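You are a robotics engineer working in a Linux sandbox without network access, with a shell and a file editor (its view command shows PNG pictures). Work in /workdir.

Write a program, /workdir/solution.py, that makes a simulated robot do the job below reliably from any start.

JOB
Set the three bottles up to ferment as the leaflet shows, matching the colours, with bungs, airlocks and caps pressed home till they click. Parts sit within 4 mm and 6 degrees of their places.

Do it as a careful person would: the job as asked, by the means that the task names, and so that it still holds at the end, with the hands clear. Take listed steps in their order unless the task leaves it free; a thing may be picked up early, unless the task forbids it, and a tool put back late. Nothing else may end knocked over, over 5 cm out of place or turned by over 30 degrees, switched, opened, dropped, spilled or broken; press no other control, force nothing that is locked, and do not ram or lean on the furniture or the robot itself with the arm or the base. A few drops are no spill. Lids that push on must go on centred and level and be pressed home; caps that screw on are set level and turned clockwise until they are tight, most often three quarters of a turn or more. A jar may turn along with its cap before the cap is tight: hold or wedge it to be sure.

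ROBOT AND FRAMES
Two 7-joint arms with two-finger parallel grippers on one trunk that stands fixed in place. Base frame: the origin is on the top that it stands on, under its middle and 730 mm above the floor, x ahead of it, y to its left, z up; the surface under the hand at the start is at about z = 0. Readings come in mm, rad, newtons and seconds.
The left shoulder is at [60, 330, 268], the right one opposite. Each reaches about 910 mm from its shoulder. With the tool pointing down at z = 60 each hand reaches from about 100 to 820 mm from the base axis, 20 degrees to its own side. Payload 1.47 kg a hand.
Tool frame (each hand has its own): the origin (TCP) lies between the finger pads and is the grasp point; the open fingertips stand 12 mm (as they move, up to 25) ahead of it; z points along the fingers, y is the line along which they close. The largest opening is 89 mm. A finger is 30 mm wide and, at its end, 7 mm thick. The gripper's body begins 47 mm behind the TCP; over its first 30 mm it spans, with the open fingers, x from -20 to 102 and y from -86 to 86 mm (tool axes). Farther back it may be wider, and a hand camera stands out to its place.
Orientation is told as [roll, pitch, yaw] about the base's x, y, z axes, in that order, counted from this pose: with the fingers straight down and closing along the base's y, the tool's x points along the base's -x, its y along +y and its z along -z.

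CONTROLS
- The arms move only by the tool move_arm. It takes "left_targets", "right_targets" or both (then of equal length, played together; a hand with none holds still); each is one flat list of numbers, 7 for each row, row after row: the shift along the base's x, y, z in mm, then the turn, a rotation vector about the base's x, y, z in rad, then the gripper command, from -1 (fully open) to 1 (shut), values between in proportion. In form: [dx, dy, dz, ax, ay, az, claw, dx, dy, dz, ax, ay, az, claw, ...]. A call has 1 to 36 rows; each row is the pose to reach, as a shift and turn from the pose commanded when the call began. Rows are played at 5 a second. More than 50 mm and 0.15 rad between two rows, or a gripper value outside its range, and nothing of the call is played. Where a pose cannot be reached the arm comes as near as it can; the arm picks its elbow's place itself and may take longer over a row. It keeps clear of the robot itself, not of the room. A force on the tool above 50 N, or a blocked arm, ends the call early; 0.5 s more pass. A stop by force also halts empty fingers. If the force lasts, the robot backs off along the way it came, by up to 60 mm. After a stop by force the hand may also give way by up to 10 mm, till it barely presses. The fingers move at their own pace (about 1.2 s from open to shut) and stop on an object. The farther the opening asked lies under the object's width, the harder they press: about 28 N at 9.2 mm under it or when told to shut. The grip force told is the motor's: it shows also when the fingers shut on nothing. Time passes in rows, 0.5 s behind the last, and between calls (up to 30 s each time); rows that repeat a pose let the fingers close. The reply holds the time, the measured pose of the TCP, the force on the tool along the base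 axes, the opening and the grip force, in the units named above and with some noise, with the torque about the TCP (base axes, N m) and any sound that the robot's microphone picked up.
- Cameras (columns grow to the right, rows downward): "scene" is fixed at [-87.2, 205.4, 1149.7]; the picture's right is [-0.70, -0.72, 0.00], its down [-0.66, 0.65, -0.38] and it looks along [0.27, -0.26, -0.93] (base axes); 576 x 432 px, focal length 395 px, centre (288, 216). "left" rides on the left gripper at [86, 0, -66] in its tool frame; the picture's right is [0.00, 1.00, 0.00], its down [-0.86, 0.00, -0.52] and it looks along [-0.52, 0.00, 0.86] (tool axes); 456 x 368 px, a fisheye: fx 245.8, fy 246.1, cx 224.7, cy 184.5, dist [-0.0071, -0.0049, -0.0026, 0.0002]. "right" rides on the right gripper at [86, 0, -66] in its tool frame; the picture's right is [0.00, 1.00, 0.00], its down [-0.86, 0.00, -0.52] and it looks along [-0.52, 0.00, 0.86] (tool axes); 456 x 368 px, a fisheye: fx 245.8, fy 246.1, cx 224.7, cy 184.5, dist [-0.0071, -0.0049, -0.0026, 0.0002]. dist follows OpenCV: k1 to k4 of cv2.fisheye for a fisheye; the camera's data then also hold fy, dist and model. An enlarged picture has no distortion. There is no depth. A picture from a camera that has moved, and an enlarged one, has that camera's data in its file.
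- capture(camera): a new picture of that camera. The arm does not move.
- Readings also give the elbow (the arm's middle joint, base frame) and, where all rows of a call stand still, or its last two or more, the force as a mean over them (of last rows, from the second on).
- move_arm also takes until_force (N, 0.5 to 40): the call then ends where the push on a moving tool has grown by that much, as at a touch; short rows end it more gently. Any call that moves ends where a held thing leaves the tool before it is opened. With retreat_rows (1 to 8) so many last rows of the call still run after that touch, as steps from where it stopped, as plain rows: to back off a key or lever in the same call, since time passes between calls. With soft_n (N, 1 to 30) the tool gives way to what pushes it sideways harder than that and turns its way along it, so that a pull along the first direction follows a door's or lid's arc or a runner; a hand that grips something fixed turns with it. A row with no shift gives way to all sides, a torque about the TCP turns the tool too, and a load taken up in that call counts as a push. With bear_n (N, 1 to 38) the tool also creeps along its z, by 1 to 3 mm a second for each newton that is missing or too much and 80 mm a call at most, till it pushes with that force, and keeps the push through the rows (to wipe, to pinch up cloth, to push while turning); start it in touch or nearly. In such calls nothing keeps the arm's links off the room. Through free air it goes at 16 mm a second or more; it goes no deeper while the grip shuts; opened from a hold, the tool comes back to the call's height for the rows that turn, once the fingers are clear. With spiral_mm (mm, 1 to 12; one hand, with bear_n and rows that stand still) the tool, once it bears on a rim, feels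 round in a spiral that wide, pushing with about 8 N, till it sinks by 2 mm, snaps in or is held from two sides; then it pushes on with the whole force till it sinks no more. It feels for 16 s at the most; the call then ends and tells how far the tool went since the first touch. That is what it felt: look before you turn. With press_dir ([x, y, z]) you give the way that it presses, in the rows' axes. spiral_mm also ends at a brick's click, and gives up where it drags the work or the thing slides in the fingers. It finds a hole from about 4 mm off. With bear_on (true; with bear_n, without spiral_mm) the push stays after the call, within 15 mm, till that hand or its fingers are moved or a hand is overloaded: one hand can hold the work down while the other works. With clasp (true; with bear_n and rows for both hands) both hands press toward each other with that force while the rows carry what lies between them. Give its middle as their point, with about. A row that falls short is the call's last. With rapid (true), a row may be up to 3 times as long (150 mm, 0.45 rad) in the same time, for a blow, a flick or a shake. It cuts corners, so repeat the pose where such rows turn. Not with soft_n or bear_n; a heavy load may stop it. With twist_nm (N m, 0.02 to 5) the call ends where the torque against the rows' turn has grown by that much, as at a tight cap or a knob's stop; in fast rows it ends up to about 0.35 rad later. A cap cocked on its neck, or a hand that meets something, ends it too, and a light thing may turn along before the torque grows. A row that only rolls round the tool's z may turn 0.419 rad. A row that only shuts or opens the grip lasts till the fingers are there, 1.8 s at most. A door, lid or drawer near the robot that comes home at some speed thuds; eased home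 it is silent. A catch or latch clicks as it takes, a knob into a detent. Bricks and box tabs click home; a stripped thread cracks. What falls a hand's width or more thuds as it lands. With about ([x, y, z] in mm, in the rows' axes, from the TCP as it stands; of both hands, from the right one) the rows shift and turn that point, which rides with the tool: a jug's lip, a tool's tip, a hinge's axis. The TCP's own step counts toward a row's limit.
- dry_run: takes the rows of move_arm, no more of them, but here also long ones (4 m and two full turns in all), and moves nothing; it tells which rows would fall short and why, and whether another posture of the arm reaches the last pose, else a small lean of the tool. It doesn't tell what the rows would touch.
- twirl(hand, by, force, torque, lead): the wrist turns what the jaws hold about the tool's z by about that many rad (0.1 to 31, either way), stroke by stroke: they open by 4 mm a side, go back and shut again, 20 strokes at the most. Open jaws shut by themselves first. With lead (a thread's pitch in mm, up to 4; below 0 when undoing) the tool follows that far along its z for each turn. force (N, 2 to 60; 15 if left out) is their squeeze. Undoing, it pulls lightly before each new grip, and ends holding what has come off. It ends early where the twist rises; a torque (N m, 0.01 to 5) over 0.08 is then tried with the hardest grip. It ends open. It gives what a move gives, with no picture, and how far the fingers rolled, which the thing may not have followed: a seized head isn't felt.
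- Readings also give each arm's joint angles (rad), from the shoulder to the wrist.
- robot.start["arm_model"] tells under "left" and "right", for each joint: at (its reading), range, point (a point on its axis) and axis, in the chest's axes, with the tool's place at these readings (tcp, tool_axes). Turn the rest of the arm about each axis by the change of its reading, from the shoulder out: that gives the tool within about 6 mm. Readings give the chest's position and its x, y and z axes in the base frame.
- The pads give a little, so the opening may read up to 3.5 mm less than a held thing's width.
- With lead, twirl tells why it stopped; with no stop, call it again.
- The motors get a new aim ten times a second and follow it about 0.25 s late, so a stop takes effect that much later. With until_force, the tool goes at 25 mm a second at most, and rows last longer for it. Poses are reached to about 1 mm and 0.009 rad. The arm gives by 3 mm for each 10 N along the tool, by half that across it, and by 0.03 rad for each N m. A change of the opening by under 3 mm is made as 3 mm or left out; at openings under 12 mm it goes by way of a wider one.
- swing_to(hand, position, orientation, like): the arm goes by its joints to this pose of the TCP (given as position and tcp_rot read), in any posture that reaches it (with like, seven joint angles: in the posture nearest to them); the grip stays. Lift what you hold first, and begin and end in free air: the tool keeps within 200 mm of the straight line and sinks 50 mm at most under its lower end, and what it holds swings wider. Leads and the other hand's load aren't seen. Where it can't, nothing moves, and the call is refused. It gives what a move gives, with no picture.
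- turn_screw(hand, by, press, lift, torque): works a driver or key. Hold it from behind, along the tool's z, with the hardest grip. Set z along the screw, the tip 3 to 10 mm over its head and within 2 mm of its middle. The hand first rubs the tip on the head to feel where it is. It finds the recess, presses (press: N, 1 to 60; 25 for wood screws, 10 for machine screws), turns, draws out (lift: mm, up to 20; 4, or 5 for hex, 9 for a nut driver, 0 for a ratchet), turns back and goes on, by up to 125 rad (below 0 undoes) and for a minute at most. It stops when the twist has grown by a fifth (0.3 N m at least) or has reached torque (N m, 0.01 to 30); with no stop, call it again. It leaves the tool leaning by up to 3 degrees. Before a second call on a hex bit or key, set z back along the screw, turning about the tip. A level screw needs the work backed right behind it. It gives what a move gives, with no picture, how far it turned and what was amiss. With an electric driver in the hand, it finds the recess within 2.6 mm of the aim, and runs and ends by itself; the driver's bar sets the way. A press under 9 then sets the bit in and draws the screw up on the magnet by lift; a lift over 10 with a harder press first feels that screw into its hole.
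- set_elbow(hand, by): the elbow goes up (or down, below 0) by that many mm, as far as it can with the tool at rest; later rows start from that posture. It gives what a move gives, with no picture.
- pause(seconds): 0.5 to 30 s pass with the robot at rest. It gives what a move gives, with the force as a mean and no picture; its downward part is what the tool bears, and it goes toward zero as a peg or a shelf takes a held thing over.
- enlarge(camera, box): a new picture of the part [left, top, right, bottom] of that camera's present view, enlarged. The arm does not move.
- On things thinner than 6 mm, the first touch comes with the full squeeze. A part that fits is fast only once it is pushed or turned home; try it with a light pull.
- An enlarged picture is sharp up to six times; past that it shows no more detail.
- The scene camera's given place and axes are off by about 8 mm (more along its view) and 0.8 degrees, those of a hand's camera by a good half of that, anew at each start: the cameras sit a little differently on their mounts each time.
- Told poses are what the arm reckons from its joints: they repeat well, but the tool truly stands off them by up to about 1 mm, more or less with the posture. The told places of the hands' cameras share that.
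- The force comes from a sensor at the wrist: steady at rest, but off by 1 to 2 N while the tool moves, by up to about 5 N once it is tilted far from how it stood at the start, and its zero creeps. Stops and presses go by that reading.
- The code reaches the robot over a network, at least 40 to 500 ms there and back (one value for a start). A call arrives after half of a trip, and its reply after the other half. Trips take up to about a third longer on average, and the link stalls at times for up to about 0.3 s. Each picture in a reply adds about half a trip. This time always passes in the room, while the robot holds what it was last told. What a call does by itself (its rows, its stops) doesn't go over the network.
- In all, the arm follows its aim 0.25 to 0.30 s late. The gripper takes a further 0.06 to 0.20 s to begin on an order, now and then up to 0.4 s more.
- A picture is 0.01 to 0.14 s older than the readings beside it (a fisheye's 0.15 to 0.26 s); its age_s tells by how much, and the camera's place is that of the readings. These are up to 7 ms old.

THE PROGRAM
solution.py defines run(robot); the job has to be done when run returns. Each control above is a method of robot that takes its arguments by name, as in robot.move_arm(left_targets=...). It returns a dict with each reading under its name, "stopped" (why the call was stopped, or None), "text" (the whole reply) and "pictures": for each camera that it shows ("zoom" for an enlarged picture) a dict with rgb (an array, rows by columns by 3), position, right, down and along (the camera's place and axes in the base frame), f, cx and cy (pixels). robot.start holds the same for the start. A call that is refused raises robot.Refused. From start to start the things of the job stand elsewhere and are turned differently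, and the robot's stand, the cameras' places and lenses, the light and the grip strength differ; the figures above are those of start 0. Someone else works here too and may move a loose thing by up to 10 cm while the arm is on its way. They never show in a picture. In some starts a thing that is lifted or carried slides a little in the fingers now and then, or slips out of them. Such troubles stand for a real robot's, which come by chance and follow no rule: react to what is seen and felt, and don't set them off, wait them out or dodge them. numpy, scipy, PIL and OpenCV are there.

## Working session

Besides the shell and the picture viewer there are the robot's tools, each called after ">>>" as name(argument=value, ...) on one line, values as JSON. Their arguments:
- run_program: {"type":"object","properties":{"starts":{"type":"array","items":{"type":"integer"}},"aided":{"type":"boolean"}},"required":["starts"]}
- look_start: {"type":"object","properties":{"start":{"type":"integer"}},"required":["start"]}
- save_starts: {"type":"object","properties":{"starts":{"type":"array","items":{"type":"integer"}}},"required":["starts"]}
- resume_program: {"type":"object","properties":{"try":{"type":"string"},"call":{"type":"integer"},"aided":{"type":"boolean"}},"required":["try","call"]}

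Start 0 reads:
t: 0.0
left_position: [461.8, 33.7, 236.7]
left_tcp_rot: [0.0, 0.0, 0.0]
left_wrist_force: [0.0, 0.0, 0.0]
left_ft_torque: [0.0, 0.0, 0.0]
left_width: 88.8
left_grasp_force: 0.0
left_joint angles: [0.393, 0.096, 0.253, 1.906, -0.026, 1.145, -2.485]
left_elbow: [128.0, 288.2, 554.8]
right_position: [439.1, -493.0, 311.8]
right_tcp_rot: [0.0, 0.0, 0.0]
right_wrist_force: [0.0, 0.0, 0.0]
right_ft_torque: [0.0, 0.0, 0.0]
right_width: 88.8
right_grasp_force: 0.1
right_joint angles: [-1.239, -0.312, 0.719, 2.033, 0.209, 1.353, 2.552]
right_elbow: [74.9, -269.0, 559.1]
chest position: [0.2, 0.0, 268.0]
chest axes: [[1.0, -0.0004, 0.0], [0.0004, 1.0, 0.0], [0.0, 0.0, 1.0]]
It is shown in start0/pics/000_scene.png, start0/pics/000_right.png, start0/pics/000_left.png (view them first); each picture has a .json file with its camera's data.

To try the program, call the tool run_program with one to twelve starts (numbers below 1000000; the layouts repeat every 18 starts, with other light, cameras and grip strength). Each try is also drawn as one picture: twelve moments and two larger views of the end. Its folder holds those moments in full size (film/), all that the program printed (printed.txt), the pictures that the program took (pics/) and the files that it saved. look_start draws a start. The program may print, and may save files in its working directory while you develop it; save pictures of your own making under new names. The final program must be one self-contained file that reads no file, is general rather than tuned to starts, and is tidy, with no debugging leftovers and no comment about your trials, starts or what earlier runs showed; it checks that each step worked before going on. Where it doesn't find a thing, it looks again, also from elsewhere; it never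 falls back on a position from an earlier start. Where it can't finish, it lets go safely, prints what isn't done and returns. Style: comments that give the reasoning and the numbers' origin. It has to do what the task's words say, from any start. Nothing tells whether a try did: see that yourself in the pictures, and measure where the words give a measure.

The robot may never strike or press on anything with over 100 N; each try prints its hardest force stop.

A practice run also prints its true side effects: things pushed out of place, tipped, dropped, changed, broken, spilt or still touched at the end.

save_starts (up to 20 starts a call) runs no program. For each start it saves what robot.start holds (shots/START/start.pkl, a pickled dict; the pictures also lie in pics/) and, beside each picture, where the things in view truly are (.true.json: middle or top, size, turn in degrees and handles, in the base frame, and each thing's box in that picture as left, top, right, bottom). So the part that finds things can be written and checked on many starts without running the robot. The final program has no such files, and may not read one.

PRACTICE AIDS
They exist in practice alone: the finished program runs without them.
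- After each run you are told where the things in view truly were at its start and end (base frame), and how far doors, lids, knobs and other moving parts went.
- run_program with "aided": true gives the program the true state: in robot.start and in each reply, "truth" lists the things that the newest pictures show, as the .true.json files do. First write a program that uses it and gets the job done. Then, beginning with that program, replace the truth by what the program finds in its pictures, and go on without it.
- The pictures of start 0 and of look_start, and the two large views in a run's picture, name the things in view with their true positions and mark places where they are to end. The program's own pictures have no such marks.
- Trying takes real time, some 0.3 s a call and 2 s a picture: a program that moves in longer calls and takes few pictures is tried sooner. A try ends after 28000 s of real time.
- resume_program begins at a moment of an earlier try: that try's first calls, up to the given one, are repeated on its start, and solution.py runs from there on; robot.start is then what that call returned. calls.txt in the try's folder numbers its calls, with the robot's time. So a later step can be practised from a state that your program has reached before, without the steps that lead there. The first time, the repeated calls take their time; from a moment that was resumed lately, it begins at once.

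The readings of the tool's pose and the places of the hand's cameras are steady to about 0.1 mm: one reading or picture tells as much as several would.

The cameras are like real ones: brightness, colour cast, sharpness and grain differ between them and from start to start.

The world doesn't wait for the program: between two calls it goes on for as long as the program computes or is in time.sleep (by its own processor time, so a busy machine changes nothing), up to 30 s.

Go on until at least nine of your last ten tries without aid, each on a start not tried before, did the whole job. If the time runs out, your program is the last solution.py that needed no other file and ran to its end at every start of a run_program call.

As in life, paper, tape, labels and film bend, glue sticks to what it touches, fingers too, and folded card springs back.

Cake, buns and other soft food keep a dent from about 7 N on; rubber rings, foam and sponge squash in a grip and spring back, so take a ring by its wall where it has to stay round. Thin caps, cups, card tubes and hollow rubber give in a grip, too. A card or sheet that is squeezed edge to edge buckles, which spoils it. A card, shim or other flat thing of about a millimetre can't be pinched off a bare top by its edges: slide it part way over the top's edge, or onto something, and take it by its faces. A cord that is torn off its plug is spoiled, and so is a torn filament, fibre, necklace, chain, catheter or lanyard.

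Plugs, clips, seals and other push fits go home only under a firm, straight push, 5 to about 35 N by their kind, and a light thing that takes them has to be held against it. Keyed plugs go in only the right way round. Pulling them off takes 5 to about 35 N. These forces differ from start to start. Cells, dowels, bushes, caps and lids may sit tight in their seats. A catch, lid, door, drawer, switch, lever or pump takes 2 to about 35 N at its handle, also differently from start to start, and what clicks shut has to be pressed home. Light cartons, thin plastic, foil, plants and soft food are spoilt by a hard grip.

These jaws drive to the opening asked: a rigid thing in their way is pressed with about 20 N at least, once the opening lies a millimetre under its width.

```bash
cd /workdir; ls -laR . | head -50; cat start0/pics/*.json; nproc; free -g; python3 -c "import cv2, scipy, numpy; print(cv2.__version__, scipy.__version__, numpy.__version__)"; python3 --version
```

```text
.:
total 16
drwxr-xr-x  4 agent agent 4096 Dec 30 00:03 .
drwxr-xr-x 22 root  root  4096 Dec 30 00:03 ..
drwxr-xr-x  2 agent agent 4096 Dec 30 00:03 pics
drwxr-xr-x  3 agent agent 4096 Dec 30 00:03 start0

./pics:
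total 8
drwxr-xr-x 2 agent agent 4096 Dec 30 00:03 .
drwxr-xr-x 4 agent agent 4096 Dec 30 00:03 ..

./start0:
total 12
drwxr-xr-x 3 agent agent 4096 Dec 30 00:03 .
drwxr-xr-x 4 agent agent 4096 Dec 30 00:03 ..
drwxr-xr-x 2 agent agent 4096 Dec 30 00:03 pics

./start0/pics:
total 884
drwxr-xr-x 2 agent agent   4096 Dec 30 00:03 .
drwxr-xr-x 3 agent agent   4096 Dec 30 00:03 ..
-rw-r--r-- 1 agent agent    271 Jan  1  1970 000_left.json
-rw-r--r-- 1 agent agent 223463 Jan  1  1970 000_left.png
-rw-r--r-- 1 agent agent    270 Jan  1  1970 000_right.json
-rw-r--r-- 1 agent agent 237792 Jan  1  1970 000_right.png
-rw-r--r-- 1 agent agent    197 Jan  1  1970 000_scene.json
-rw-r--r-- 1 agent agent 417509 Jan  1  1970 000_scene.png
{"position": [375.5, 33.8, 303.4], "right": [0.0018, 1.0, -0.0008], "down": [0.8558, -0.0012, 0.5173], "along": [0.5173, -0.0016, -0.8558], "f": 245.8, "cx": 224.7, "cy": 184.5, "fy": 246.1, "dist": [-0.0071, -0.0049, -0.0026, 0.0002], "model": "fisheye", "age_s": 0.175}{"position": [352.2, -493.4, 378.3], "right": [0.0028, 1.0, -0.0006], "down": [0.8554, -0.0022, 0.518], "along": [0.518, -0.0019, -0.8554], "f": 245.8, "cx": 224.7, "cy": 184.5, "fy": 246.1, "dist": [-0.0071, -0.0049, -0.0026, 0.0002], "model": "fisheye", "age_s": 0.21}{"position": [-87.2, 205.4, 1149.7], "right": [-0.6972, -0.7168, 0.0], "down": [-0.6644, 0.6462, -0.3754], "along": [0.2691, -0.2617, -0.9269], "f": 394.7, "cx": 288.0, "cy": 216.0, "age_s": 0.105}2
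               total        used        free      shared  buff/cache   available
Mem:               3           0           3           0           0           3
Swap:              0           0           0
4.12.0 1.16.1 2.3.5
Python 3.13.15
```

View /workdir/start0/pics/000_scene.png

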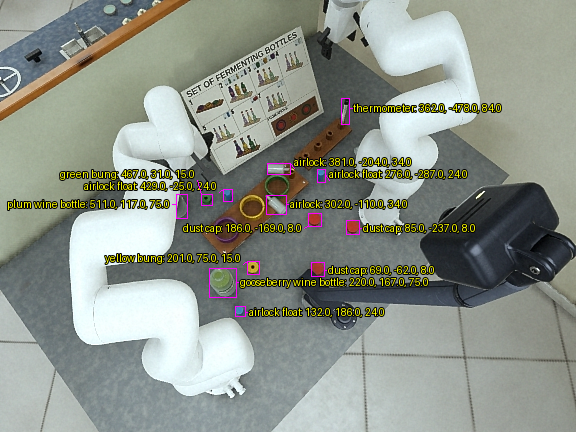

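View /workdir/start0/pics/000_left.png

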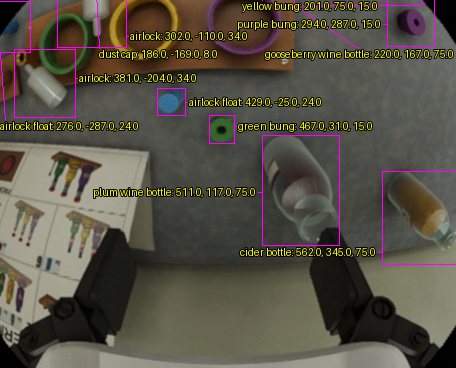

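View /workdir/start0/pics/000_right.png

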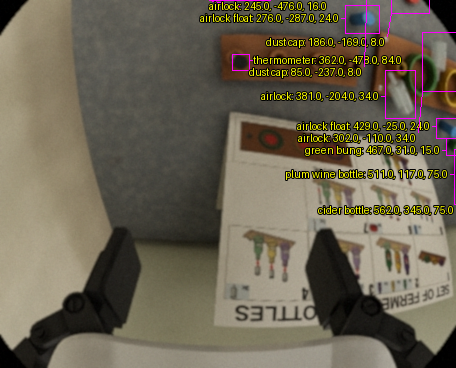

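>>> save_starts(starts=[0,1,2,3,4,5,6,7,8,9,10,11,12,13,14,15,16,17])

```text
shots/0: start.pkl, pics/000_scene.true.json, pics/000_right.true.json, pics/000_left.true.json
shots/1: start.pkl, pics/000_scene.true.json, pics/000_right.true.json, pics/000_left.true.json
shots/2: start.pkl, pics/000_scene.true.json, pics/000_right.true.json, pics/000_left.true.json
shots/3: start.pkl, pics/000_scene.true.json, pics/000_right.true.json, pics/000_left.true.json
shots/4: start.pkl, pics/000_scene.true.json, pics/000_right.true.json, pics/000_left.true.json
shots/5: start.pkl, pics/000_scene.true.json, pics/000_right.true.json, pics/000_left.true.json
shots/6: start.pkl, pics/000_scene.true.json, pics/000_right.true.json, pics/000_left.true.json
shots/7: start.pkl, pics/000_scene.true.json, pics/000_right.true.json, pics/000_left.true.json
shots/8: start.pkl, pics/000_scene.true.json, pics/000_right.true.json, pics/000_left.true.json
shots/9: start.pkl, pics/000_scene.true.json, pics/000_right.true.json, pics/000_left.true.json
shots/10: start.pkl, pics/000_scene.true.json, pics/000_right.true.json, pics/000_left.true.json
shots/11: start.pkl, pics/000_scene.true.json, pics/000_right.true.json, pics/000_left.true.json
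shots/12: start.pkl, pics/000_scene.true.json, pics/000_right.true.json, pics/000_left.true.json
shots/13: start.pkl, pics/000_scene.true.json, pics/000_right.true.json, pics/000_left.true.json
shots/14: start.pkl, pics/000_scene.true.json, pics/000_right.true.json, pics/000_left.true.json
shots/15: start.pkl, pics/000_scene.true.json, pics/000_right.true.json, pics/000_left.true.json
shots/16: start.pkl, pics/000_scene.true.json, pics/000_right.true.json, pics/000_left.true.json
shots/17: start.pkl, pics/000_scene.true.json, pics/000_right.true.json, pics/000_left.true.json
```

```bash
cd /workdir; cat > solution.py <<'EOF'
import pickle
def run(robot):
    print({k:v for k,v in robot.start.items() if k not in ('pictures',)})
    r=robot.enlarge(camera="scene", box=[170,20,340,180])
    print(r['text'])
    r=robot.enlarge(camera="scene", box=[180,60,260,120])
    r=robot.enlarge(camera="scene", box=[220,40,310,110])
    r=robot.enlarge(camera="scene", box=[190,110,280,180])
    r=robot.enlarge(camera="scene", box=[245,80,335,150])
    r=robot.enlarge(camera="scene", box=[190,90,380,330])
    r=robot.enlarge(camera="right", box=[210,100,456,340])
    print(r['text'])
EOF
```

```text
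(no output)
```

>>> run_program(starts=[0], aided=true)

```text
start 0: the program ran to its end; ended at 1 s after 7 calls; force stops 0; side effects: none; picture: runs/002_start0/film.png
truly, at the start (base frame, mm): plum wine bottle middle [511.0, 117.0, 75.0], turned 16.0 degrees; airlock float middle [276.0, -287.0, 24.0], turned 114.0 degrees; cider bottle middle [562.0, 345.0, 75.0], turned 63.0 degrees; airlock float middle [132.0, 186.0, 24.0], turned -118.0 degrees; gooseberry wine bottle middle [220.0, 167.0, 75.0], turned -90.0 degrees; airlock float middle [429.0, -25.0, 24.0], turned 80.0 degrees; thermometer middle [362.0, -478.0, 84.0], turned -88.0 degrees; purple bung middle [294.0, 287.0, 15.0], turned -39.0 degrees; airlock middle [245.0, -476.0, 16.0], turned -13.0 degrees; dust cap middle [186.0, -169.0, 8.0], turned 47.0 degrees; yellow bung middle [201.0, 75.0, 15.0], turned 17.0 degrees; airlock middle [302.0, -110.0, 34.0], turned 88.0 degrees; dust cap middle [69.0, -62.0, 8.0], turned 95.0 degrees; green bung middle [467.0, 31.0, 15.0], turned -120.0 degrees; airlock middle [381.0, -204.0, 34.0], turned -78.0 degrees; dust cap middle [85.0, -237.0, 8.0], turned -38.0 degrees
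truly, at the end (base frame, mm): plum wine bottle middle [511.0, 117.0, 75.0], turned 16.0 degrees; airlock float middle [276.0, -287.0, 24.0], turned 114.0 degrees; cider bottle middle [562.0, 345.0, 75.0], turned 63.0 degrees; airlock float middle [132.0, 186.0, 24.0], turned -118.0 degrees; gooseberry wine bottle middle [220.0, 167.0, 75.0], turned -90.0 degrees; airlock float middle [429.0, -25.0, 24.0], turned 80.0 degrees; thermometer middle [362.0, -478.0, 84.0], turned -88.0 degrees; purple bung middle [294.0, 287.0, 15.0], turned -39.0 degrees; airlock middle [245.0, -476.0, 16.0], turned -13.0 degrees; dust cap middle [186.0, -169.0, 8.0], turned 47.0 degrees; yellow bung middle [201.0, 75.0, 15.0], turned 17.0 degrees; airlock middle [302.0, -110.0, 34.0], turned 88.0 degrees; dust cap middle [69.0, -62.0, 8.0], turned 95.0 degrees; green bung middle [467.0, 31.0, 15.0], turned -120.0 degrees; airlock middle [381.0, -204.0, 34.0], turned -78.0 degrees; dust cap middle [85.0, -237.0, 8.0], turned -38.0 degrees
], 'yaw': 47.0, 'tilt': 0, 'foot_top_z': [0.0, 15.0]}, {'name': 'yellow bung', 'centre': [201.0, 75.0, 15.0], 'size': [34.0, 34.0, 30.0], 'yaw': 17.0, 'tilt': 0, 'foot_top_z': [0.0, 30.0]}, {'name': 'airlock', 'centre': [302.0, -110.0, 34.0], 'size': [32.0, 32.0, 77.0], 'yaw': 88.0, 'tilt': 90, 'foot_top_z': [18.0, 50.0]}, {'name': 'dust cap', 'centre': [69.0, -62.0, 8.0], 'size': [39.0, 39.0, 15.0], 'yaw': 95.0, 'tilt': 0, 'foot_top_z': [0.0, 15.0]}, {'name': 'green bung', 'centre': [467.0, 31.0, 15.0], 'size': [30.0, 30.0, 30.0], 'yaw': -120.0, 'tilt': 0, 'foot_top_z': [0.0, 30.0]}, {'name': 'airlock', 'centre': [381.0, -204.0, 34.0], 'size': [32.0, 32.0, 77.0], 'yaw': -78.0, 'tilt': 90, 'foot_top_z': [18.0, 50.0]}, {'name': 'dust cap', 'centre': [85.0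, -237.0, 8.0], 'size': [39.0, 39.0, 15.0], 'yaw': -38.0, 'tilt': 0, 'foot_top_z': [0.0, 15.0]}], 'arm_model': {'left': {'at': [0.392, 0.09529, 0.25307, 1.9052, -0.02635, 1.14459, -2.48605], 'range': [[-3.05433, 3.05433], [-2.02458, 2.05949], [-3.05433, 3.05433], [-0.05236, 3.15905], [-3.05433, 3.05433], [-1.65806, 3.10669], [-3.05433, 3.05433]], 'point': [[60.0, 330.0, 0.0], [60.0, 330.0, 0.0], [85.8, 319.4, 291.7], [127.5, 287.9, 286.9], [401.5, 80.1, 215.7], [401.5, 80.1, 215.7], [461.7, 33.8, 118.7]], 'axis': [[0.0, 0.0, -1.0], [0.382, 0.9242, 0.0], [-0.0879, 0.0363, -0.9955], [0.6002, 0.7995, -0.0238], [-0.7221, 0.5544, 0.4137], [0.6091, 0.7931, 0.0002], [0.0002, -0.0003, 1.0]], 'slides': [False, False, False, False, False, False, False], 'tcp': [461.7, 33.9, -31.1], 'tool_axes': [[-1.0, -0.0007, 0.0002], [-0.0007, 1.0, 0.0003], [-0.0002, 0.0003, -1.0]]}, 'right': {'at': [-1.23849, -0.31276, 0.71942, 2.03296, 0.20979, 1.35176, 2.55202], 'range': [[-3.05433, 3.05433], [-2.02458, 2.05949], [-3.05433, 3.05433], [-0.05236, 3.15905], [-3.05433, 3.05433], [-1.65806, 3.10669], [-3.05433, 3.05433]], 'point': [[60.0, -330.0, 0.0], [60.0, -330.0, 0.0], [30.6, -244.8, 278.8], [75.5, -269.0, 291.0], [376.0, -450.7, 290.7], [376.0, -450.7, 290.7], [439.3, -492.9, 193.7]], 'axis': [[0.0, 0.0, 1.0], [0.9453, 0.3262, 0.0], [-0.1004, 0.2909, 0.9515], [0.5065, 0.838, -0.2028], [0.8113, -0.5429, -0.217], [0.5562, 0.831, 0.0006], [0.0006, 0.0003, -1.0]], 'slides': [False, False, False, False, False, False, False], 'tcp': [439.3, -492.9, 43.9], 'tool_axes': [[-1.0, 0.0003, -0.0006], [0.0003, 1.0, 0.0003], [0.0006, 0.0003, -1.0]]}}}
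2.70 times; it has an f, cx and cy of its own
0.69 times; it has an f, cx and cy of its own
```

```bash
cd /workdir; ls -R runs | head -60; cat runs/002_start0/calls.txt; head -c 3000 runs/002_start0/printed.txt; echo; cat shots/0/pics/000_scene.true.json
```

```text
runs:
002_start0

runs/002_start0:
calls.txt
film
film.png
pics
printed.txt
solution.py

runs/002_start0/film:
00_0s.png
01_0s.png
02_0s.png
03_0s.png
04_0s.png
05_0s.png
06_1s.png
07_1s.png
08_1s.png
09_1s.png
10_1s.png
11_1s.png

runs/002_start0/pics:
000_left.json
000_left.png
000_right.json
000_right.png
000_scene.json
000_scene.png
001_zoom.json
001_zoom.png
002_zoom.json
002_zoom.png
003_zoom.json
003_zoom.png
004_zoom.json
004_zoom.png
005_zoom.json
005_zoom.png
006_zoom.json
006_zoom.png
007_zoom.json
007_zoom.png
1 0.1 s enlarge
2 0.2 s enlarge
3 0.3 s enlarge
4 0.5 s enlarge
5 0.6 s enlarge
6 0.7 s enlarge
7 0.8 s enlarge
{'stopped': None, 'text': 't: 0.0\nleft_position: [461.8, 33.7, 236.7]\nleft_tcp_rot: [0.0, 0.0, 0.0]\nleft_wrist_force: [0.0, 0.0, 0.0]\nleft_ft_torque: [0.0, 0.0, 0.0]\nleft_width: 88.8\nleft_grasp_force: 0.0\nleft_joint angles: [0.393, 0.096, 0.253, 1.906, -0.026, 1.145, -2.485]\nleft_elbow: [128.0, 288.2, 554.8]\nright_position: [439.1, -493.0, 311.8]\nright_tcp_rot: [0.0, 0.0, 0.0]\nright_wrist_force: [0.0, 0.0, 0.0]\nright_ft_torque: [0.0, 0.0, 0.0]\nright_width: 88.8\nright_grasp_force: 0.1\nright_joint angles: [-1.239, -0.312, 0.719, 2.033, 0.209, 1.353, 2.552]\nright_elbow: [74.9, -269.0, 559.1]\nchest position: [0.2, 0.0, 268.0]\nchest axes: [[1.0, -0.0004, 0.0], [0.0004, 1.0, 0.0], [0.0, 0.0, 1.0]]', 't': 0.0, 'left_position': [461.8, 33.7, 236.7], 'left_tcp_rot': [0.0, 0.0, 0.0], 'left_wrist_force': [0.0, 0.0, 0.0], 'left_ft_torque': [0.0, 0.0, 0.0], 'left_width': 88.8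, 'left_grasp_force': 0.0, 'left_joint angles': [0.393, 0.096, 0.253, 1.906, -0.026, 1.145, -2.485], 'left_elbow': [128.0, 288.2, 554.8], 'right_position': [439.1, -493.0, 311.8], 'right_tcp_rot': [0.0, 0.0, 0.0], 'right_wrist_force': [0.0, 0.0, 0.0], 'right_ft_torque': [0.0, 0.0, 0.0], 'right_width': 88.8, 'right_grasp_force': 0.1, 'right_joint angles': [-1.239, -0.312, 0.719, 2.033, 0.209, 1.353, 2.552], 'right_elbow': [74.9, -269.0, 559.1], 'chest position': [0.2, 0.0, 268.0], 'chest axes': [[1.0, -0.0004, 0.0], [0.0004, 1.0, 0.0], [0.0, 0.0, 1.0]], 'truth': [{'name': 'plum wine bottle', 'centre': [511.0, 117.0, 75.0], 'size': [62.0, 62.0, 150.0], 'yaw': 16.0, 'tilt': 0, 'foot_top_z': [0.0, 150.0]}, {'name': 'airlock float', 'centre': [276.0, -287.0, 24.0], 'size': [22.0, 22.0, 47.0], 'yaw': 114.0, 'tilt': 0, 'foot_top_z': [0.0, 47.0]}, {'name': 'cider bottle', 'centre': [562.0, 345.0, 75.0], 'size': [62.0, 62.0, 150.0], 'yaw': 63.0, 'tilt': 0, 'foot_top_z': [0.0, 150.0]}, {'name': 'airlock float', 'centre': [132.0, 186.0, 24.0], 'size': [22.0, 22.0, 47.0], 'yaw': -118.0, 'tilt': 0, 'foot_top_z': [0.0, 47.0]}, {'name': 'gooseberry wine bottle', 'centre': [220.0, 167.0, 75.0], 'size': [62.0, 62.0, 150.0], 'yaw': -90.0, 'tilt': 0, 'foot_top_z': [0.0, 150.0]}, {'name': 'airlock float', 'centre': [429.0, -25.0, 24.0], 'size': [22.0, 22.0, 47.0], 'yaw': 80.0, 'tilt': 0, 'foot_top_z': [0.0, 47.0]}, {'name': 'thermometer', 'centre': [362.0, -478.0, 84.0], 'size': [14.0, 14.0, 143.0], 'yaw': -88.0, 'tilt': 0, 'foot_top_z': [12.0, 155.0]}, {'name': 'purple bung', 'centre': [294.0, 287.0, 15.0], 'size': [38.0, 38.0, 30.0], 'yaw': -39.0, 'tilt': 0, 'foot_top_z': [0.0, 30.0]}, {'name': 'airlock', 'centre': [245.0, -476.0, 16.0], 'size': [32.0, 32.0, 77.0], 'yaw': -13.0, 'tilt': 91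, 'foot_top_z': [-5.0, 37.0]}, {'name': 'dust cap', 'centre': [186.0, -169.0, 8.0], 'size': [39.0, 39.0, 15.0], 'yaw': 47.0, 'tilt': 0, 'foot_top_z': [0.0, 15.0]}, {'name': 'yellow bung', 'centre': [201.0, 75.0, 15.0], 'size': [34.0, 34.0, 30.0], 'yaw': 17.0, 'tilt': 0, 'foot_top_z': [0.0, 30.0]}, {'name
{"time_s": 0.0, "things": [{"name": "plum wine bottle", "centre": [511.0, 117.0, 75.0], "size": [62.0, 62.0, 150.0], "yaw": 16.0, "tilt": 0, "foot_top_z": [0.0, 150.0], "box": [176, 194, 187, 218]}, {"name": "airlock float", "centre": [276.0, -287.0, 24.0], "size": [22.0, 22.0, 47.0], "yaw": 114.0, "tilt": 0, "foot_top_z": [0.0, 47.0], "box": [317, 169, 325, 182]}, {"name": "cider bottle", "centre": [562.0, 345.0, 75.0], "size": [62.0, 62.0, 150.0], "yaw": 63.0, "tilt": 0, "foot_top_z": [0.0, 150.0]}, {"name": "airlock float", "centre": [132.0, 186.0, 24.0], "size": [22.0, 22.0, 47.0], "yaw": -118.0, "tilt": 0, "foot_top_z": [0.0, 47.0], "box": [235, 306, 245, 316]}, {"name": "gooseberry wine bottle", "centre": [220.0, 167.0, 75.0], "size": [62.0, 62.0, 150.0], "yaw": -90.0, "tilt": 0, "foot_top_z": [0.0, 150.0], "box": [209, 268, 236, 297]}, {"name": "airlock float", "centre": [429.0, -25.0, 24.0], "size": [22.0, 22.0, 47.0], "yaw": 80.0, "tilt": 0, "foot_top_z": [0.0, 47.0], "box": [223, 189, 232, 201]}, {"name": "thermometer", "centre": [362.0, -478.0, 84.0], "size": [14.0, 14.0, 143.0], "yaw": -88.0, "tilt": 0, "foot_top_z": [12.0, 155.0], "box": [341, 98, 349, 124]}, {"name": "purple bung", "centre": [294.0, 287.0, 15.0], "size": [38.0, 38.0, 30.0], "yaw": -39.0, "tilt": 0, "foot_top_z": [0.0, 30.0]}, {"name": "airlock", "centre": [245.0, -476.0, 16.0], "size": [32.0, 32.0, 77.0], "yaw": -13.0, "tilt": 91, "foot_top_z": [-5.0, 37.0]}, {"name": "dust cap", "centre":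 [186.0, -169.0, 8.0], "size": [39.0, 39.0, 15.0], "yaw": 47.0, "tilt": 0, "foot_top_z": [0.0, 15.0], "box": [308, 213, 321, 226]}, {"name": "yellow bung", "centre": [201.0, 75.0, 15.0], "size": [34.0, 34.0, 30.0], "yaw": 17.0, "tilt": 0, "foot_top_z": [0.0, 30.0], "box": [247, 261, 259, 274]}, {"name": "airlock", "centre": [302.0, -110.0, 34.0], "size": [32.0, 32.0, 77.0], "yaw": 88.0, "tilt": 90, "foot_top_z": [18.0, 50.0], "box": [266, 195, 286, 214]}, {"name": "dust cap", "centre": [69.0, -62.0, 8.0], "size": [39.0, 39.0, 15.0], "yaw": 95.0, "tilt": 0, "foot_top_z": [0.0, 15.0], "box": [311, 262, 324, 276]}, {"name": "green bung", "centre": [467.0, 31.0, 15.0], "size": [30.0, 30.0, 30.0], "yaw": -120.0, "tilt": 0, "foot_top_z": [0.0, 30.0], "box": [201, 194, 212, 205]}, {"name": "airlock", "centre": [381.0, -204.0, 34.0], "size": [32.0, 32.0, 77.0], "yaw": -78.0, "tilt": 90, "foot_top_z": [18.0, 50.0], "box": [267, 163, 290, 174]}, {"name": "dust cap", "centre": [85.0, -237.0, 8.0], "size": [39.0, 39.0, 15.0], "yaw": -38.0, "tilt": 0, "foot_top_z": [0.0, 15.0], "box": [346, 220, 359, 234]}]}
```

View /workdir/runs/002_start0/pics/001_zoom.png

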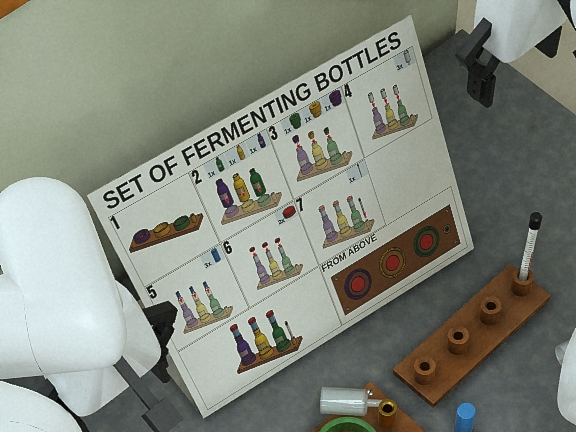

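View /workdir/runs/002_start0/pics/006_zoom.png

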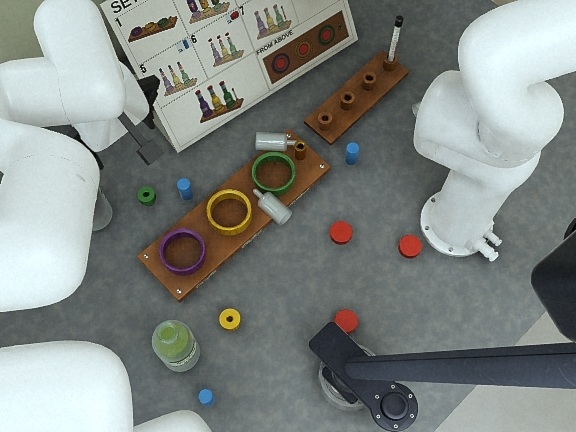

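View /workdir/runs/002_start0/film.png

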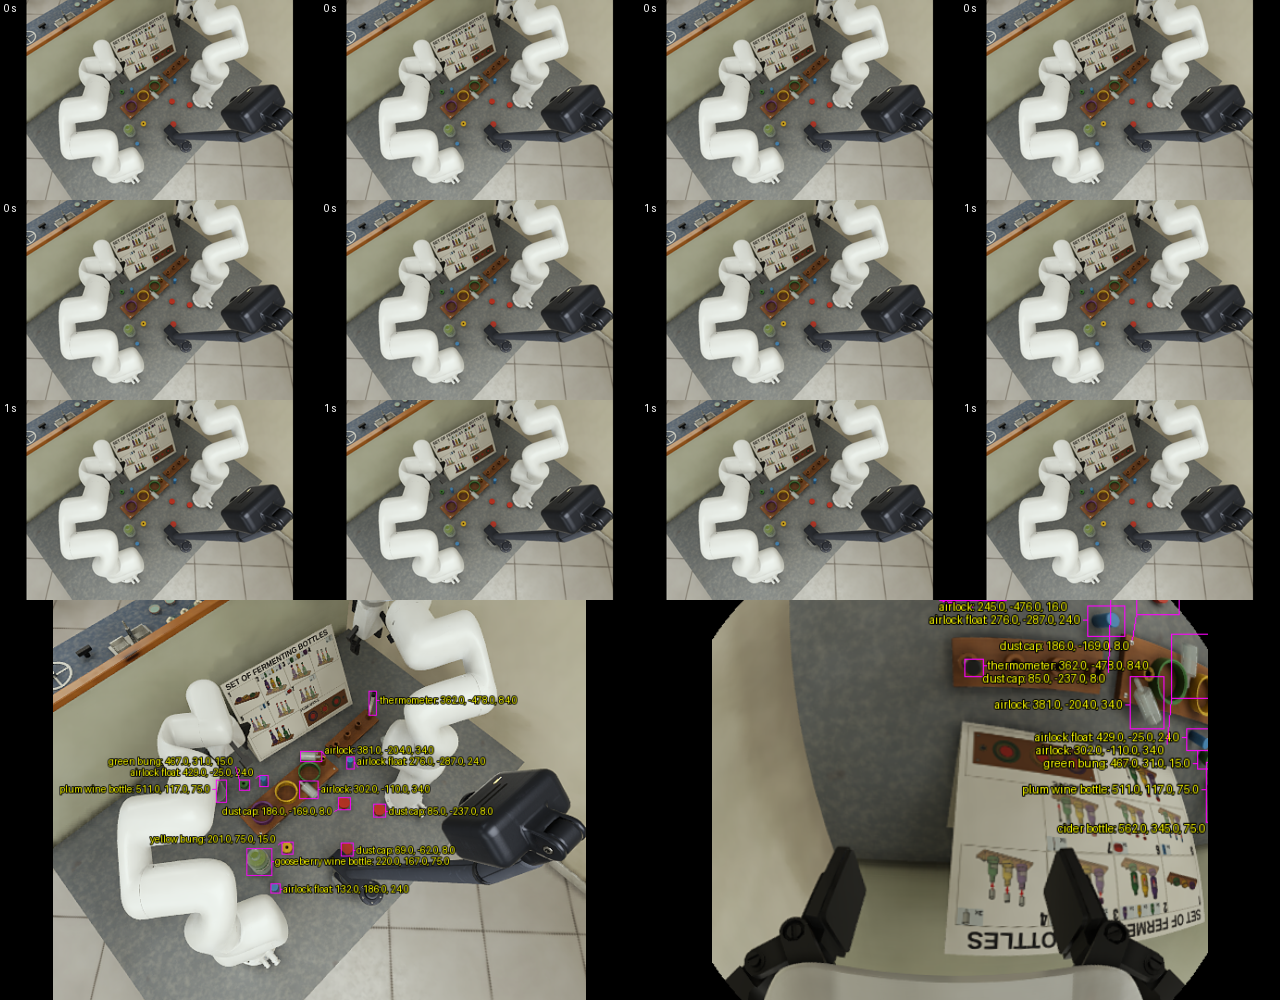

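View /workdir/runs/002_start0/pics/002_zoom.png

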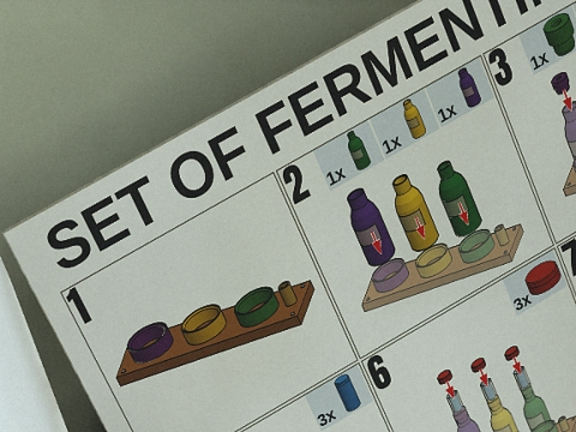

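View /workdir/runs/002_start0/pics/003_zoom.png

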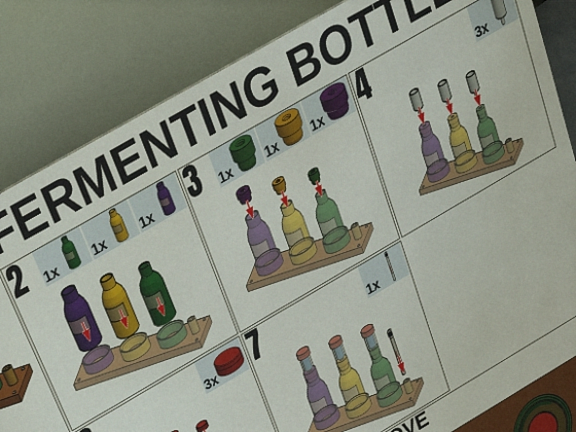

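View /workdir/runs/002_start0/pics/004_zoom.png

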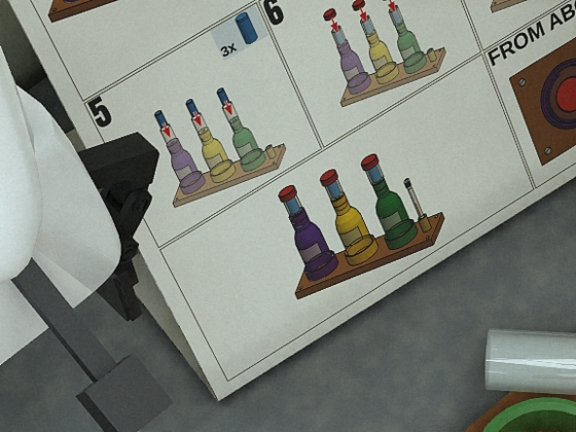

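View /workdir/runs/002_start0/pics/005_zoom.png

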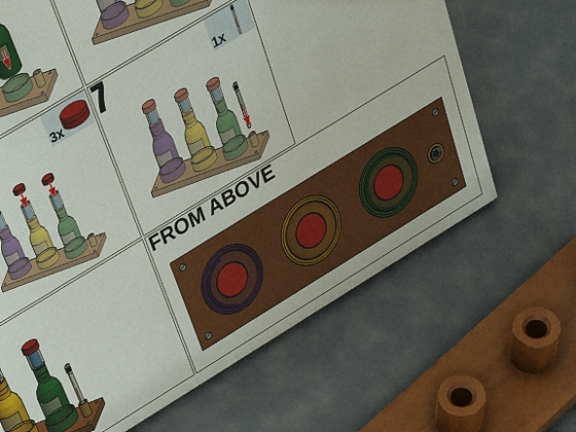

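```bash
cd /workdir; cat > /tmp/tr.py <<'EOF'
import json,pickle,glob
for s in range(18):
    d=pickle.load(open(f'shots/{s}/start.pkl','rb'))
    th={}
    for c in ('scene','left','right'):
        for t in json.load(open(f'shots/{s}/pics/000_{c}.true.json'))['things']:
            th[(t['name'],tuple(t['centre']))]=t
    print('== start',s,'L',d['left_position'],d['left_tcp_rot'],'R',d['right_position'],d['right_tcp_rot'],'cam',d['pictures']['scene']['position'], len(th))
    by={}
    for (n,c),t in sorted(th.items()):
        by.setdefault(n,[]).append(f"({c[0]:.0f},{c[1]:.0f},{c[2]:.0f}"+(f" t{t['tilt']} y{t['yaw']:.0f}" if t['tilt'] else '')+')')
    print('   '+'; '.join(n.replace(' wine','').replace('airlock float','float')+' '+''.join(v) for n,v in by.items()))
    if s==0: print(d.keys())
EOF
python3 /tmp/tr.py
```

```text
== start 0 L [461.8, 33.7, 236.7] [0.0, 0.0, 0.0] R [439.1, -493.0, 311.8] [0.0, 0.0, 0.0] cam [ -87.2  205.4 1149.7] 16
   airlock (245,-476,16 t91 y-13)(302,-110,34 t90 y88)(381,-204,34 t90 y-78); float (132,186,24)(276,-287,24)(429,-25,24); cider bottle (562,345,75); dust cap (69,-62,8)(85,-237,8)(186,-169,8); gooseberry bottle (220,167,75); green bung (467,31,15); plum bottle (511,117,75); purple bung (294,287,15); thermometer (362,-478,84); yellow bung (201,75,15)
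dict_keys(['stopped', 'text', 't', 'left_position', 'left_tcp_rot', 'left_wrist_force', 'left_ft_torque', 'left_width', 'left_grasp_force', 'left_joint angles', 'left_elbow', 'right_position', 'right_tcp_rot', 'right_wrist_force', 'right_ft_torque', 'right_width', 'right_grasp_force', 'right_joint angles', 'right_elbow', 'chest position', 'chest axes', 'pictures', 'arm_model'])
== start 1 L [384.0, 77.5, 294.7] [0.0, 0.0, 0.0] R [390.2, -249.3, 330.1] [0.0, 0.0, 0.0] cam [-169.  -455.4  854.7] 16
   airlock (187,-5,16 t91 y-34)(436,-378,16 t90 y-30)(453,-113,16 t90 y139); float (142,115,24)(321,97,24)(501,160,24); cider bottle (582,205,75); dust cap (208,-331,8)(224,-228,8)(482,-135,8); gooseberry bottle (341,526,75); green bung (588,396,15); plum bottle (359,355,75); purple bung (239,404,15); thermometer (381,-341,84); yellow bung (279,-86,15)
== start 2 L [462.8, 7.7, 341.0] [0.0, -0.001, 0.0] R [380.3, -489.3, 361.2] [0.0, 0.0, -0.002] cam [ -88.8   16.  1073.1] 16
   airlock (315,-301,16 t91 y2)(336,9,34 t90 y-24)(481,-80,16 t90 y148); float (282,-113,24)(486,-19,24)(583,-36,24); cider bottle (189,364,75); dust cap (214,-417,8)(246,-175,8)(298,-435,8); gooseberry bottle (344,233,75); green bung (221,218,15); plum bottle (431,366,75); purple bung (280,92,15); thermometer (457,-439,84); yellow bung (478,72,15)
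== start 3 L [368.4, 133.8, 318.5] [0.0, 0.0, 0.003] R [367.2, -136.3, 355.4] [0.0, 0.0, -0.002] cam [-91.3  19.4 782.1] 16
   airlock (185,90,16 t91 y-115)(440,-255,16 t90 y-136)(477,-141,16 t91 y-37); float (161,249,24)(179,-29,24)(480,81,24); cider bottle (265,339,75); dust cap (117,-202,8)(235,-59,8)(475,-82,8); gooseberry bottle (168,465,75); green bung (268,577,15); plum bottle (497,466,75); purple bung (263,249,15); thermometer (383,-268,84); yellow bung (150,150,15)
== start 4 L [385.2, -70.9, 348.1] [0.0, 0.0, 0.0] R [424.8, -479.0, 337.2] [0.0, 0.0, 0.0] cam [-151.1  103.8 1127.8] 16
   airlock (149,-236,16 t91 y-38)(394,-27,16 t91 y-12)(427,-397,16 t91 y-176); float (49,101,24)(161,124,24)(178,-316,24); cider bottle (464,193,75); dust cap (77,-216,8)(222,-455,8)(395,-295,8); gooseberry bottle (406,87,75); green bung (183,38,15); plum bottle (190,403,75); purple bung (114,209,15); thermometer (320,-430,84); yellow bung (107,35,15)
== start 5 L [318.7, 37.2, 367.0] [0.0, 0.0, 0.002] R [453.1, -407.4, 285.1] [0.0, 0.0, 0.0] cam [  17.7 -702.2  785.3] 16
   airlock (247,-305,16 t91 y67)(469,-237,16 t91 y-144)(492,-335,16 t91 y-33); float (296,-166,24)(297,102,24)(492,-38,24); cider bottle (287,200,75); dust cap (266,-403,8)(453,-306,8)(500,-115,8); gooseberry bottle (301,329,75); green bung (176,-45,15); plum bottle (531,393,75); purple bung (404,214,15); thermometer (380,-425,84); yellow bung (258,-54,15)
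== start 6 L [337.8, 197.7, 365.3] [0.0, 0.0, 0.0] R [375.2, -111.4, 354.3] [0.0, 0.0, 0.0] cam [-85.6   6.4 785.3] 16
   airlock (155,-146,16 t91 y-134)(335,-172,16 t90 y-144)(464,-166,16 t90 y73); float (181,111,24)(194,-96,24)(260,179,24); cider bottle (481,323,75); dust cap (222,7,8)(249,127,8)(293,-154,8); gooseberry bottle (648,275,75); green bung (195,271,15); plum bottle (426,446,75); purple bung (527,221,15); thermometer (457,-351,84); yellow bung (490,19,15)
== start 7 L [461.1, 34.2, 236.9] [0.0, 0.0, 0.0] R [416.0, -412.2, 283.8] [0.0, 0.0, 0.0] cam [ 117.1   53.9 1053.1] 16
   airlock (206,-354,31 t90 y34)(402,-99,57)(500,-35,16 t91 y-57); float (171,-273,24)(284,-351,24)(294,150,24); cider bottle (166,127,75); dust cap (197,-361,8)(477,-299,8)(494,-114,8); gooseberry bottle (596,259,75); green bung (575,12,15); plum bottle (566,128,75); purple bung (268,350,15); thermometer (364,-447,84); yellow bung (154,-83,15)
== start 8 L [519.9, -3.8, 266.4] [0.0, 0.0, 0.0] R [412.0, -470.9, 270.3] [0.0, 0.0, 0.0] cam [  27.    59.9 1081. ] 16
   airlock (249,-300,16 t91 y-49)(363,-279,16 t91 y-77)(439,-190,33 t90 y121); float (106,-36,24)(303,-140,24)(460,-99,24); cider bottle (197,294,75); dust cap (182,-442,8)(269,-6,8)(395,-549,8); gooseberry bottle (408,256,75); green bung (145,-171,15); plum bottle (175,197,75); purple bung (586,30,15); thermometer (426,-480,84); yellow bung (502,20,15)
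== start 9 L [381.4, 261.7, 349.6] [-0.002, 0.0, 0.0] R [385.7, -71.7, 363.0] [0.0, 0.0, -0.002] cam [-180.8  653.7  973. ] 16
   airlock (219,-99,16 t90 y-21)(336,204,34 t90 y-6)(359,-113,16 t91 y2); float (83,45,24)(141,-26,24)(428,252,24); cider bottle (272,419,75); dust cap (84,-189,8)(412,-108,8)(418,156,8); gooseberry bottle (171,514,75); green bung (175,246,15); plum bottle (219,620,75); purple bung (431,371,15); thermometer (280,-275,84); yellow bung (521,174,15)
== start 10 L [378.6, 266.6, 323.7] [0.0, 0.002, 0.0] R [379.0, -100.2, 299.1] [0.0, -0.002, -0.003] cam [-279.5  723.1 1205.7] 16
   airlock (237,129,16 t91 y37)(300,58,16 t91 y145)(325,-277,16 t91 y-137); float (227,295,24)(266,206,24)(476,-23,24); cider bottle (289,403,75); dust cap (177,-248,8)(206,8,8)(491,136,8); gooseberry bottle (616,310,75); green bung (344,531,15); plum bottle (484,314,75); purple bung (220,508,15); thermometer (319,-222,84); yellow bung (173,248,15)
== start 11 L [410.7, 213.6, 282.4] [0.0, 0.0, 0.0] R [346.6, -182.4, 349.0] [0.0, 0.0, -0.002] cam [-152.9 -208.1 1405.3] 16
   airlock (170,-81,16 t90 y-81)(333,-411,16 t91 y-126)(422,-217,16 t90 y77); float (243,-1,24)(313,-171,24)(593,35,24); cider bottle (180,391,75); dust cap (127,-40,8)(270,-234,8)(581,108,8); gooseberry bottle (65,218,75); green bung (305,160,15); plum bottle (403,338,75); purple bung (296,251,15); thermometer (500,-319,84); yellow bung (191,137,15)
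== start 12 L [382.4, 84.3, 340.4] [0.0, 0.0, 0.0] R [418.7, -195.1, 290.7] [-0.002, 0.0, 0.002] cam [ -41.7   29.8 1123.7] 16
   airlock (471,-89,16 t90 y120)(488,54,16 t91 y41)(500,-34,16 t90 y173); float (108,-60,24)(212,230,24)(465,119,24); cider bottle (502,488,75); dust cap (149,-173,8)(165,84,8)(478,-284,8); gooseberry bottle (241,385,75); green bung (288,116,15); plum bottle (543,201,75); purple bung (352,504,15); thermometer (334,-216,84); yellow bung (307,183,15)
== start 13 L [387.5, 56.4, 283.8] [0.0, 0.0, -0.002] R [366.5, -282.9, 331.3] [0.0, 0.0, -0.002] cam [-87.6   1.8 783.1] 16
   airlock (206,86,16 t90 y87)(283,-316,16 t91 y-87)(474,-112,16 t91 y-7); float (222,172,24)(310,-218,24)(503,91,24); cider bottle (419,400,75); dust cap (177,23,8)(225,-228,8)(476,-176,8); gooseberry bottle (508,479,75); green bung (215,311,15); plum bottle (484,178,75); purple bung (286,44,15); thermometer (449,-431,84); yellow bung (289,304,15)
== start 14 L [462.6, 16.0, 257.3] [0.0, 0.0, 0.0] R [369.8, -278.6, 323.2] [-0.002, -0.002, -0.002] cam [ -94.3  -49.5 1091.1] 16
   airlock (254,-218,16 t91 y-111)(293,-343,16 t90 y158)(308,-104,19 t96 y-91); float (139,-100,24)(478,-52,24)(489,-7,24); cider bottle (191,318,75); dust cap (186,-331,8)(450,-260,8)(475,-335,8); gooseberry bottle (532,167,75); green bung (312,222,15); plum bottle (411,467,75); purple bung (365,323,15); thermometer (358,-424,84); yellow bung (107,-55,15)
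== start 15 L [462.5, 20.4, 282.7] [0.0, 0.0, 0.0] R [438.3, -376.2, 308.3] [0.0, 0.0, 0.0] cam [ -80.5   42.2 1069.6] 16
   airlock (242,-160,16 t91 y-133)(355,-457,16 t90 y-126)(393,32,34 t90 y143); float (54,-77,24)(162,-78,24)(252,-229,24); cider bottle (191,67,75); dust cap (226,-77,8)(243,-324,8)(463,-267,8); gooseberry bottle (484,65,75); green bung (552,164,15); plum bottle (254,399,75); purple bung (426,-60,15); thermometer (327,-417,84); yellow bung (393,367,15)
== start 16 L [462.7, 16.5, 341.5] [0.0, -0.002, 0.002] R [370.1, -278.2, 310.7] [-0.002, -0.002, -0.002] cam [ 28.8 784.5 662.6] 16
   airlock (134,-140,16 t91 y-67)(172,4,16 t91 y-159)(401,-336,19 t73 y58); float (252,-27,24)(269,-171,24)(478,60,24); cider bottle (156,213,75); dust cap (191,-202,8)(205,-95,8)(479,-390,8); gooseberry bottle (227,325,75); green bung (478,182,15); plum bottle (412,351,75); purple bung (234,160,15); thermometer (397,-467,84); yellow bung (470,256,15)
== start 17 L [455.9, 77.5, 275.7] [0.0, 0.0, -0.002] R [410.2, -214.3, 264.5] [0.0, 0.0, -0.002] cam [-91.4  15.5 781. ] 16
   airlock (203,-275,16 t91 y174)(264,14,16 t91 y-85)(524,18,16 t91 y67); float (187,120,24)(193,30,24)(456,169,24); cider bottle (168,214,75); dust cap (181,-338,8)(233,-86,8)(469,-139,8); gooseberry bottle (257,530,75); green bung (250,107,15); plum bottle (340,382,75); purple bung (594,143,15); thermometer (345,-321,84); yellow bung (461,381,15)
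```

```bash
cd /workdir; mkdir -p v; cat > /tmp/m.py <<'EOF'
import pickle, numpy as np, cv2
ims=[]
for s in range(18):
    d=pickle.load(open(f'shots/{s}/start.pkl','rb'))
    im=d['pictures']['scene']['rgb'].copy()
    cv2.putText(im,str(s),(5,25),0,1,(255,0,0),2)
    ims.append(im); print(s,im.shape,d['pictures']['scene']['f'],d['pictures']['left']['f'],d['pictures']['left']['dist'],d['pictures']['left']['rgb'].shape, d['chest position'])
for k in range(3):
    g=np.vstack([np.hstack(ims[k*6+r*3:k*6+r*3+3]) for r in range(2)])
    cv2.imwrite(f'v/sc{k}.png',g[...,::-1])
EOF
python3 /tmp/m.py
```

```text
0 (432, 576, 3) 394.7 245.8 [-0.0071 -0.0049 -0.0026  0.0002] (368, 456, 3) [0.2, 0.0, 268.0]
1 (432, 576, 3) 507.6 245.8 [-0.0071 -0.0049 -0.0026  0.0002] (368, 456, 3) [-0.1, -0.1, 267.8]
2 (432, 576, 3) 483.1 245.8 [-0.0071 -0.0049 -0.0026  0.0002] (368, 456, 3) [0.1, 0.1, 268.0]
3 (432, 576, 3) 277.7 245.8 [-0.0071 -0.0049 -0.0026  0.0002] (368, 456, 3) [0.1, 0.1, 268.0]
4 (432, 576, 3) 413.9 245.8 [-0.0071 -0.0049 -0.0026  0.0002] (368, 456, 3) [0.0, -0.1, 268.0]
5 (432, 576, 3) 567.1 245.8 [-0.0071 -0.0049 -0.0026  0.0002] (368, 456, 3) [-0.1, -0.3, 268.0]
6 (432, 576, 3) 285.4 245.8 [-0.0071 -0.0049 -0.0026  0.0002] (368, 456, 3) [-0.2, 0.1, 267.9]
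7 (432, 576, 3) 456.5 245.8 [-0.0071 -0.0049 -0.0026  0.0002] (368, 456, 3) [-0.0, 0.1, 267.9]
8 (432, 576, 3) 367.5 245.8 [-0.0071 -0.0049 -0.0026  0.0002] (368, 456, 3) [-0.0, -0.1, 267.9]
9 (432, 576, 3) 400.1 245.8 [-0.0071 -0.0049 -0.0026  0.0002] (368, 456, 3) [-0.1, 0.0, 267.9]
10 (432, 576, 3) 593.5 245.8 [-0.0071 -0.0049 -0.0026  0.0002] (368, 456, 3) [0.0, -0.1, 267.8]
11 (432, 576, 3) 593.5 245.8 [-0.0071 -0.0049 -0.0026  0.0002] (368, 456, 3) [-0.1, 0.1, 268.0]
12 (432, 576, 3) 517.3 245.8 [-0.0071 -0.0049 -0.0026  0.0002] (368, 456, 3) [-0.1, -0.2, 267.9]
13 (432, 576, 3) 281.8 245.8 [-0.0071 -0.0049 -0.0026  0.0002] (368, 456, 3) [0.2, 0.0, 268.2]
14 (432, 576, 3) 560.7 245.8 [-0.0071 -0.0049 -0.0026  0.0002] (368, 456, 3) [-0.0, -0.1, 268.0]
15 (432, 576, 3) 503.2 245.8 [-0.0071 -0.0049 -0.0026  0.0002] (368, 456, 3) [0.1, 0.2, 268.1]
16 (432, 576, 3) 574.7 245.8 [-0.0071 -0.0049 -0.0026  0.0002] (368, 456, 3) [-0.2, 0.1, 268.0]
17 (432, 576, 3) 293.1 245.8 [-0.0071 -0.0049 -0.0026  0.0002] (368, 456, 3) [-0.2, -0.0, 268.3]
```

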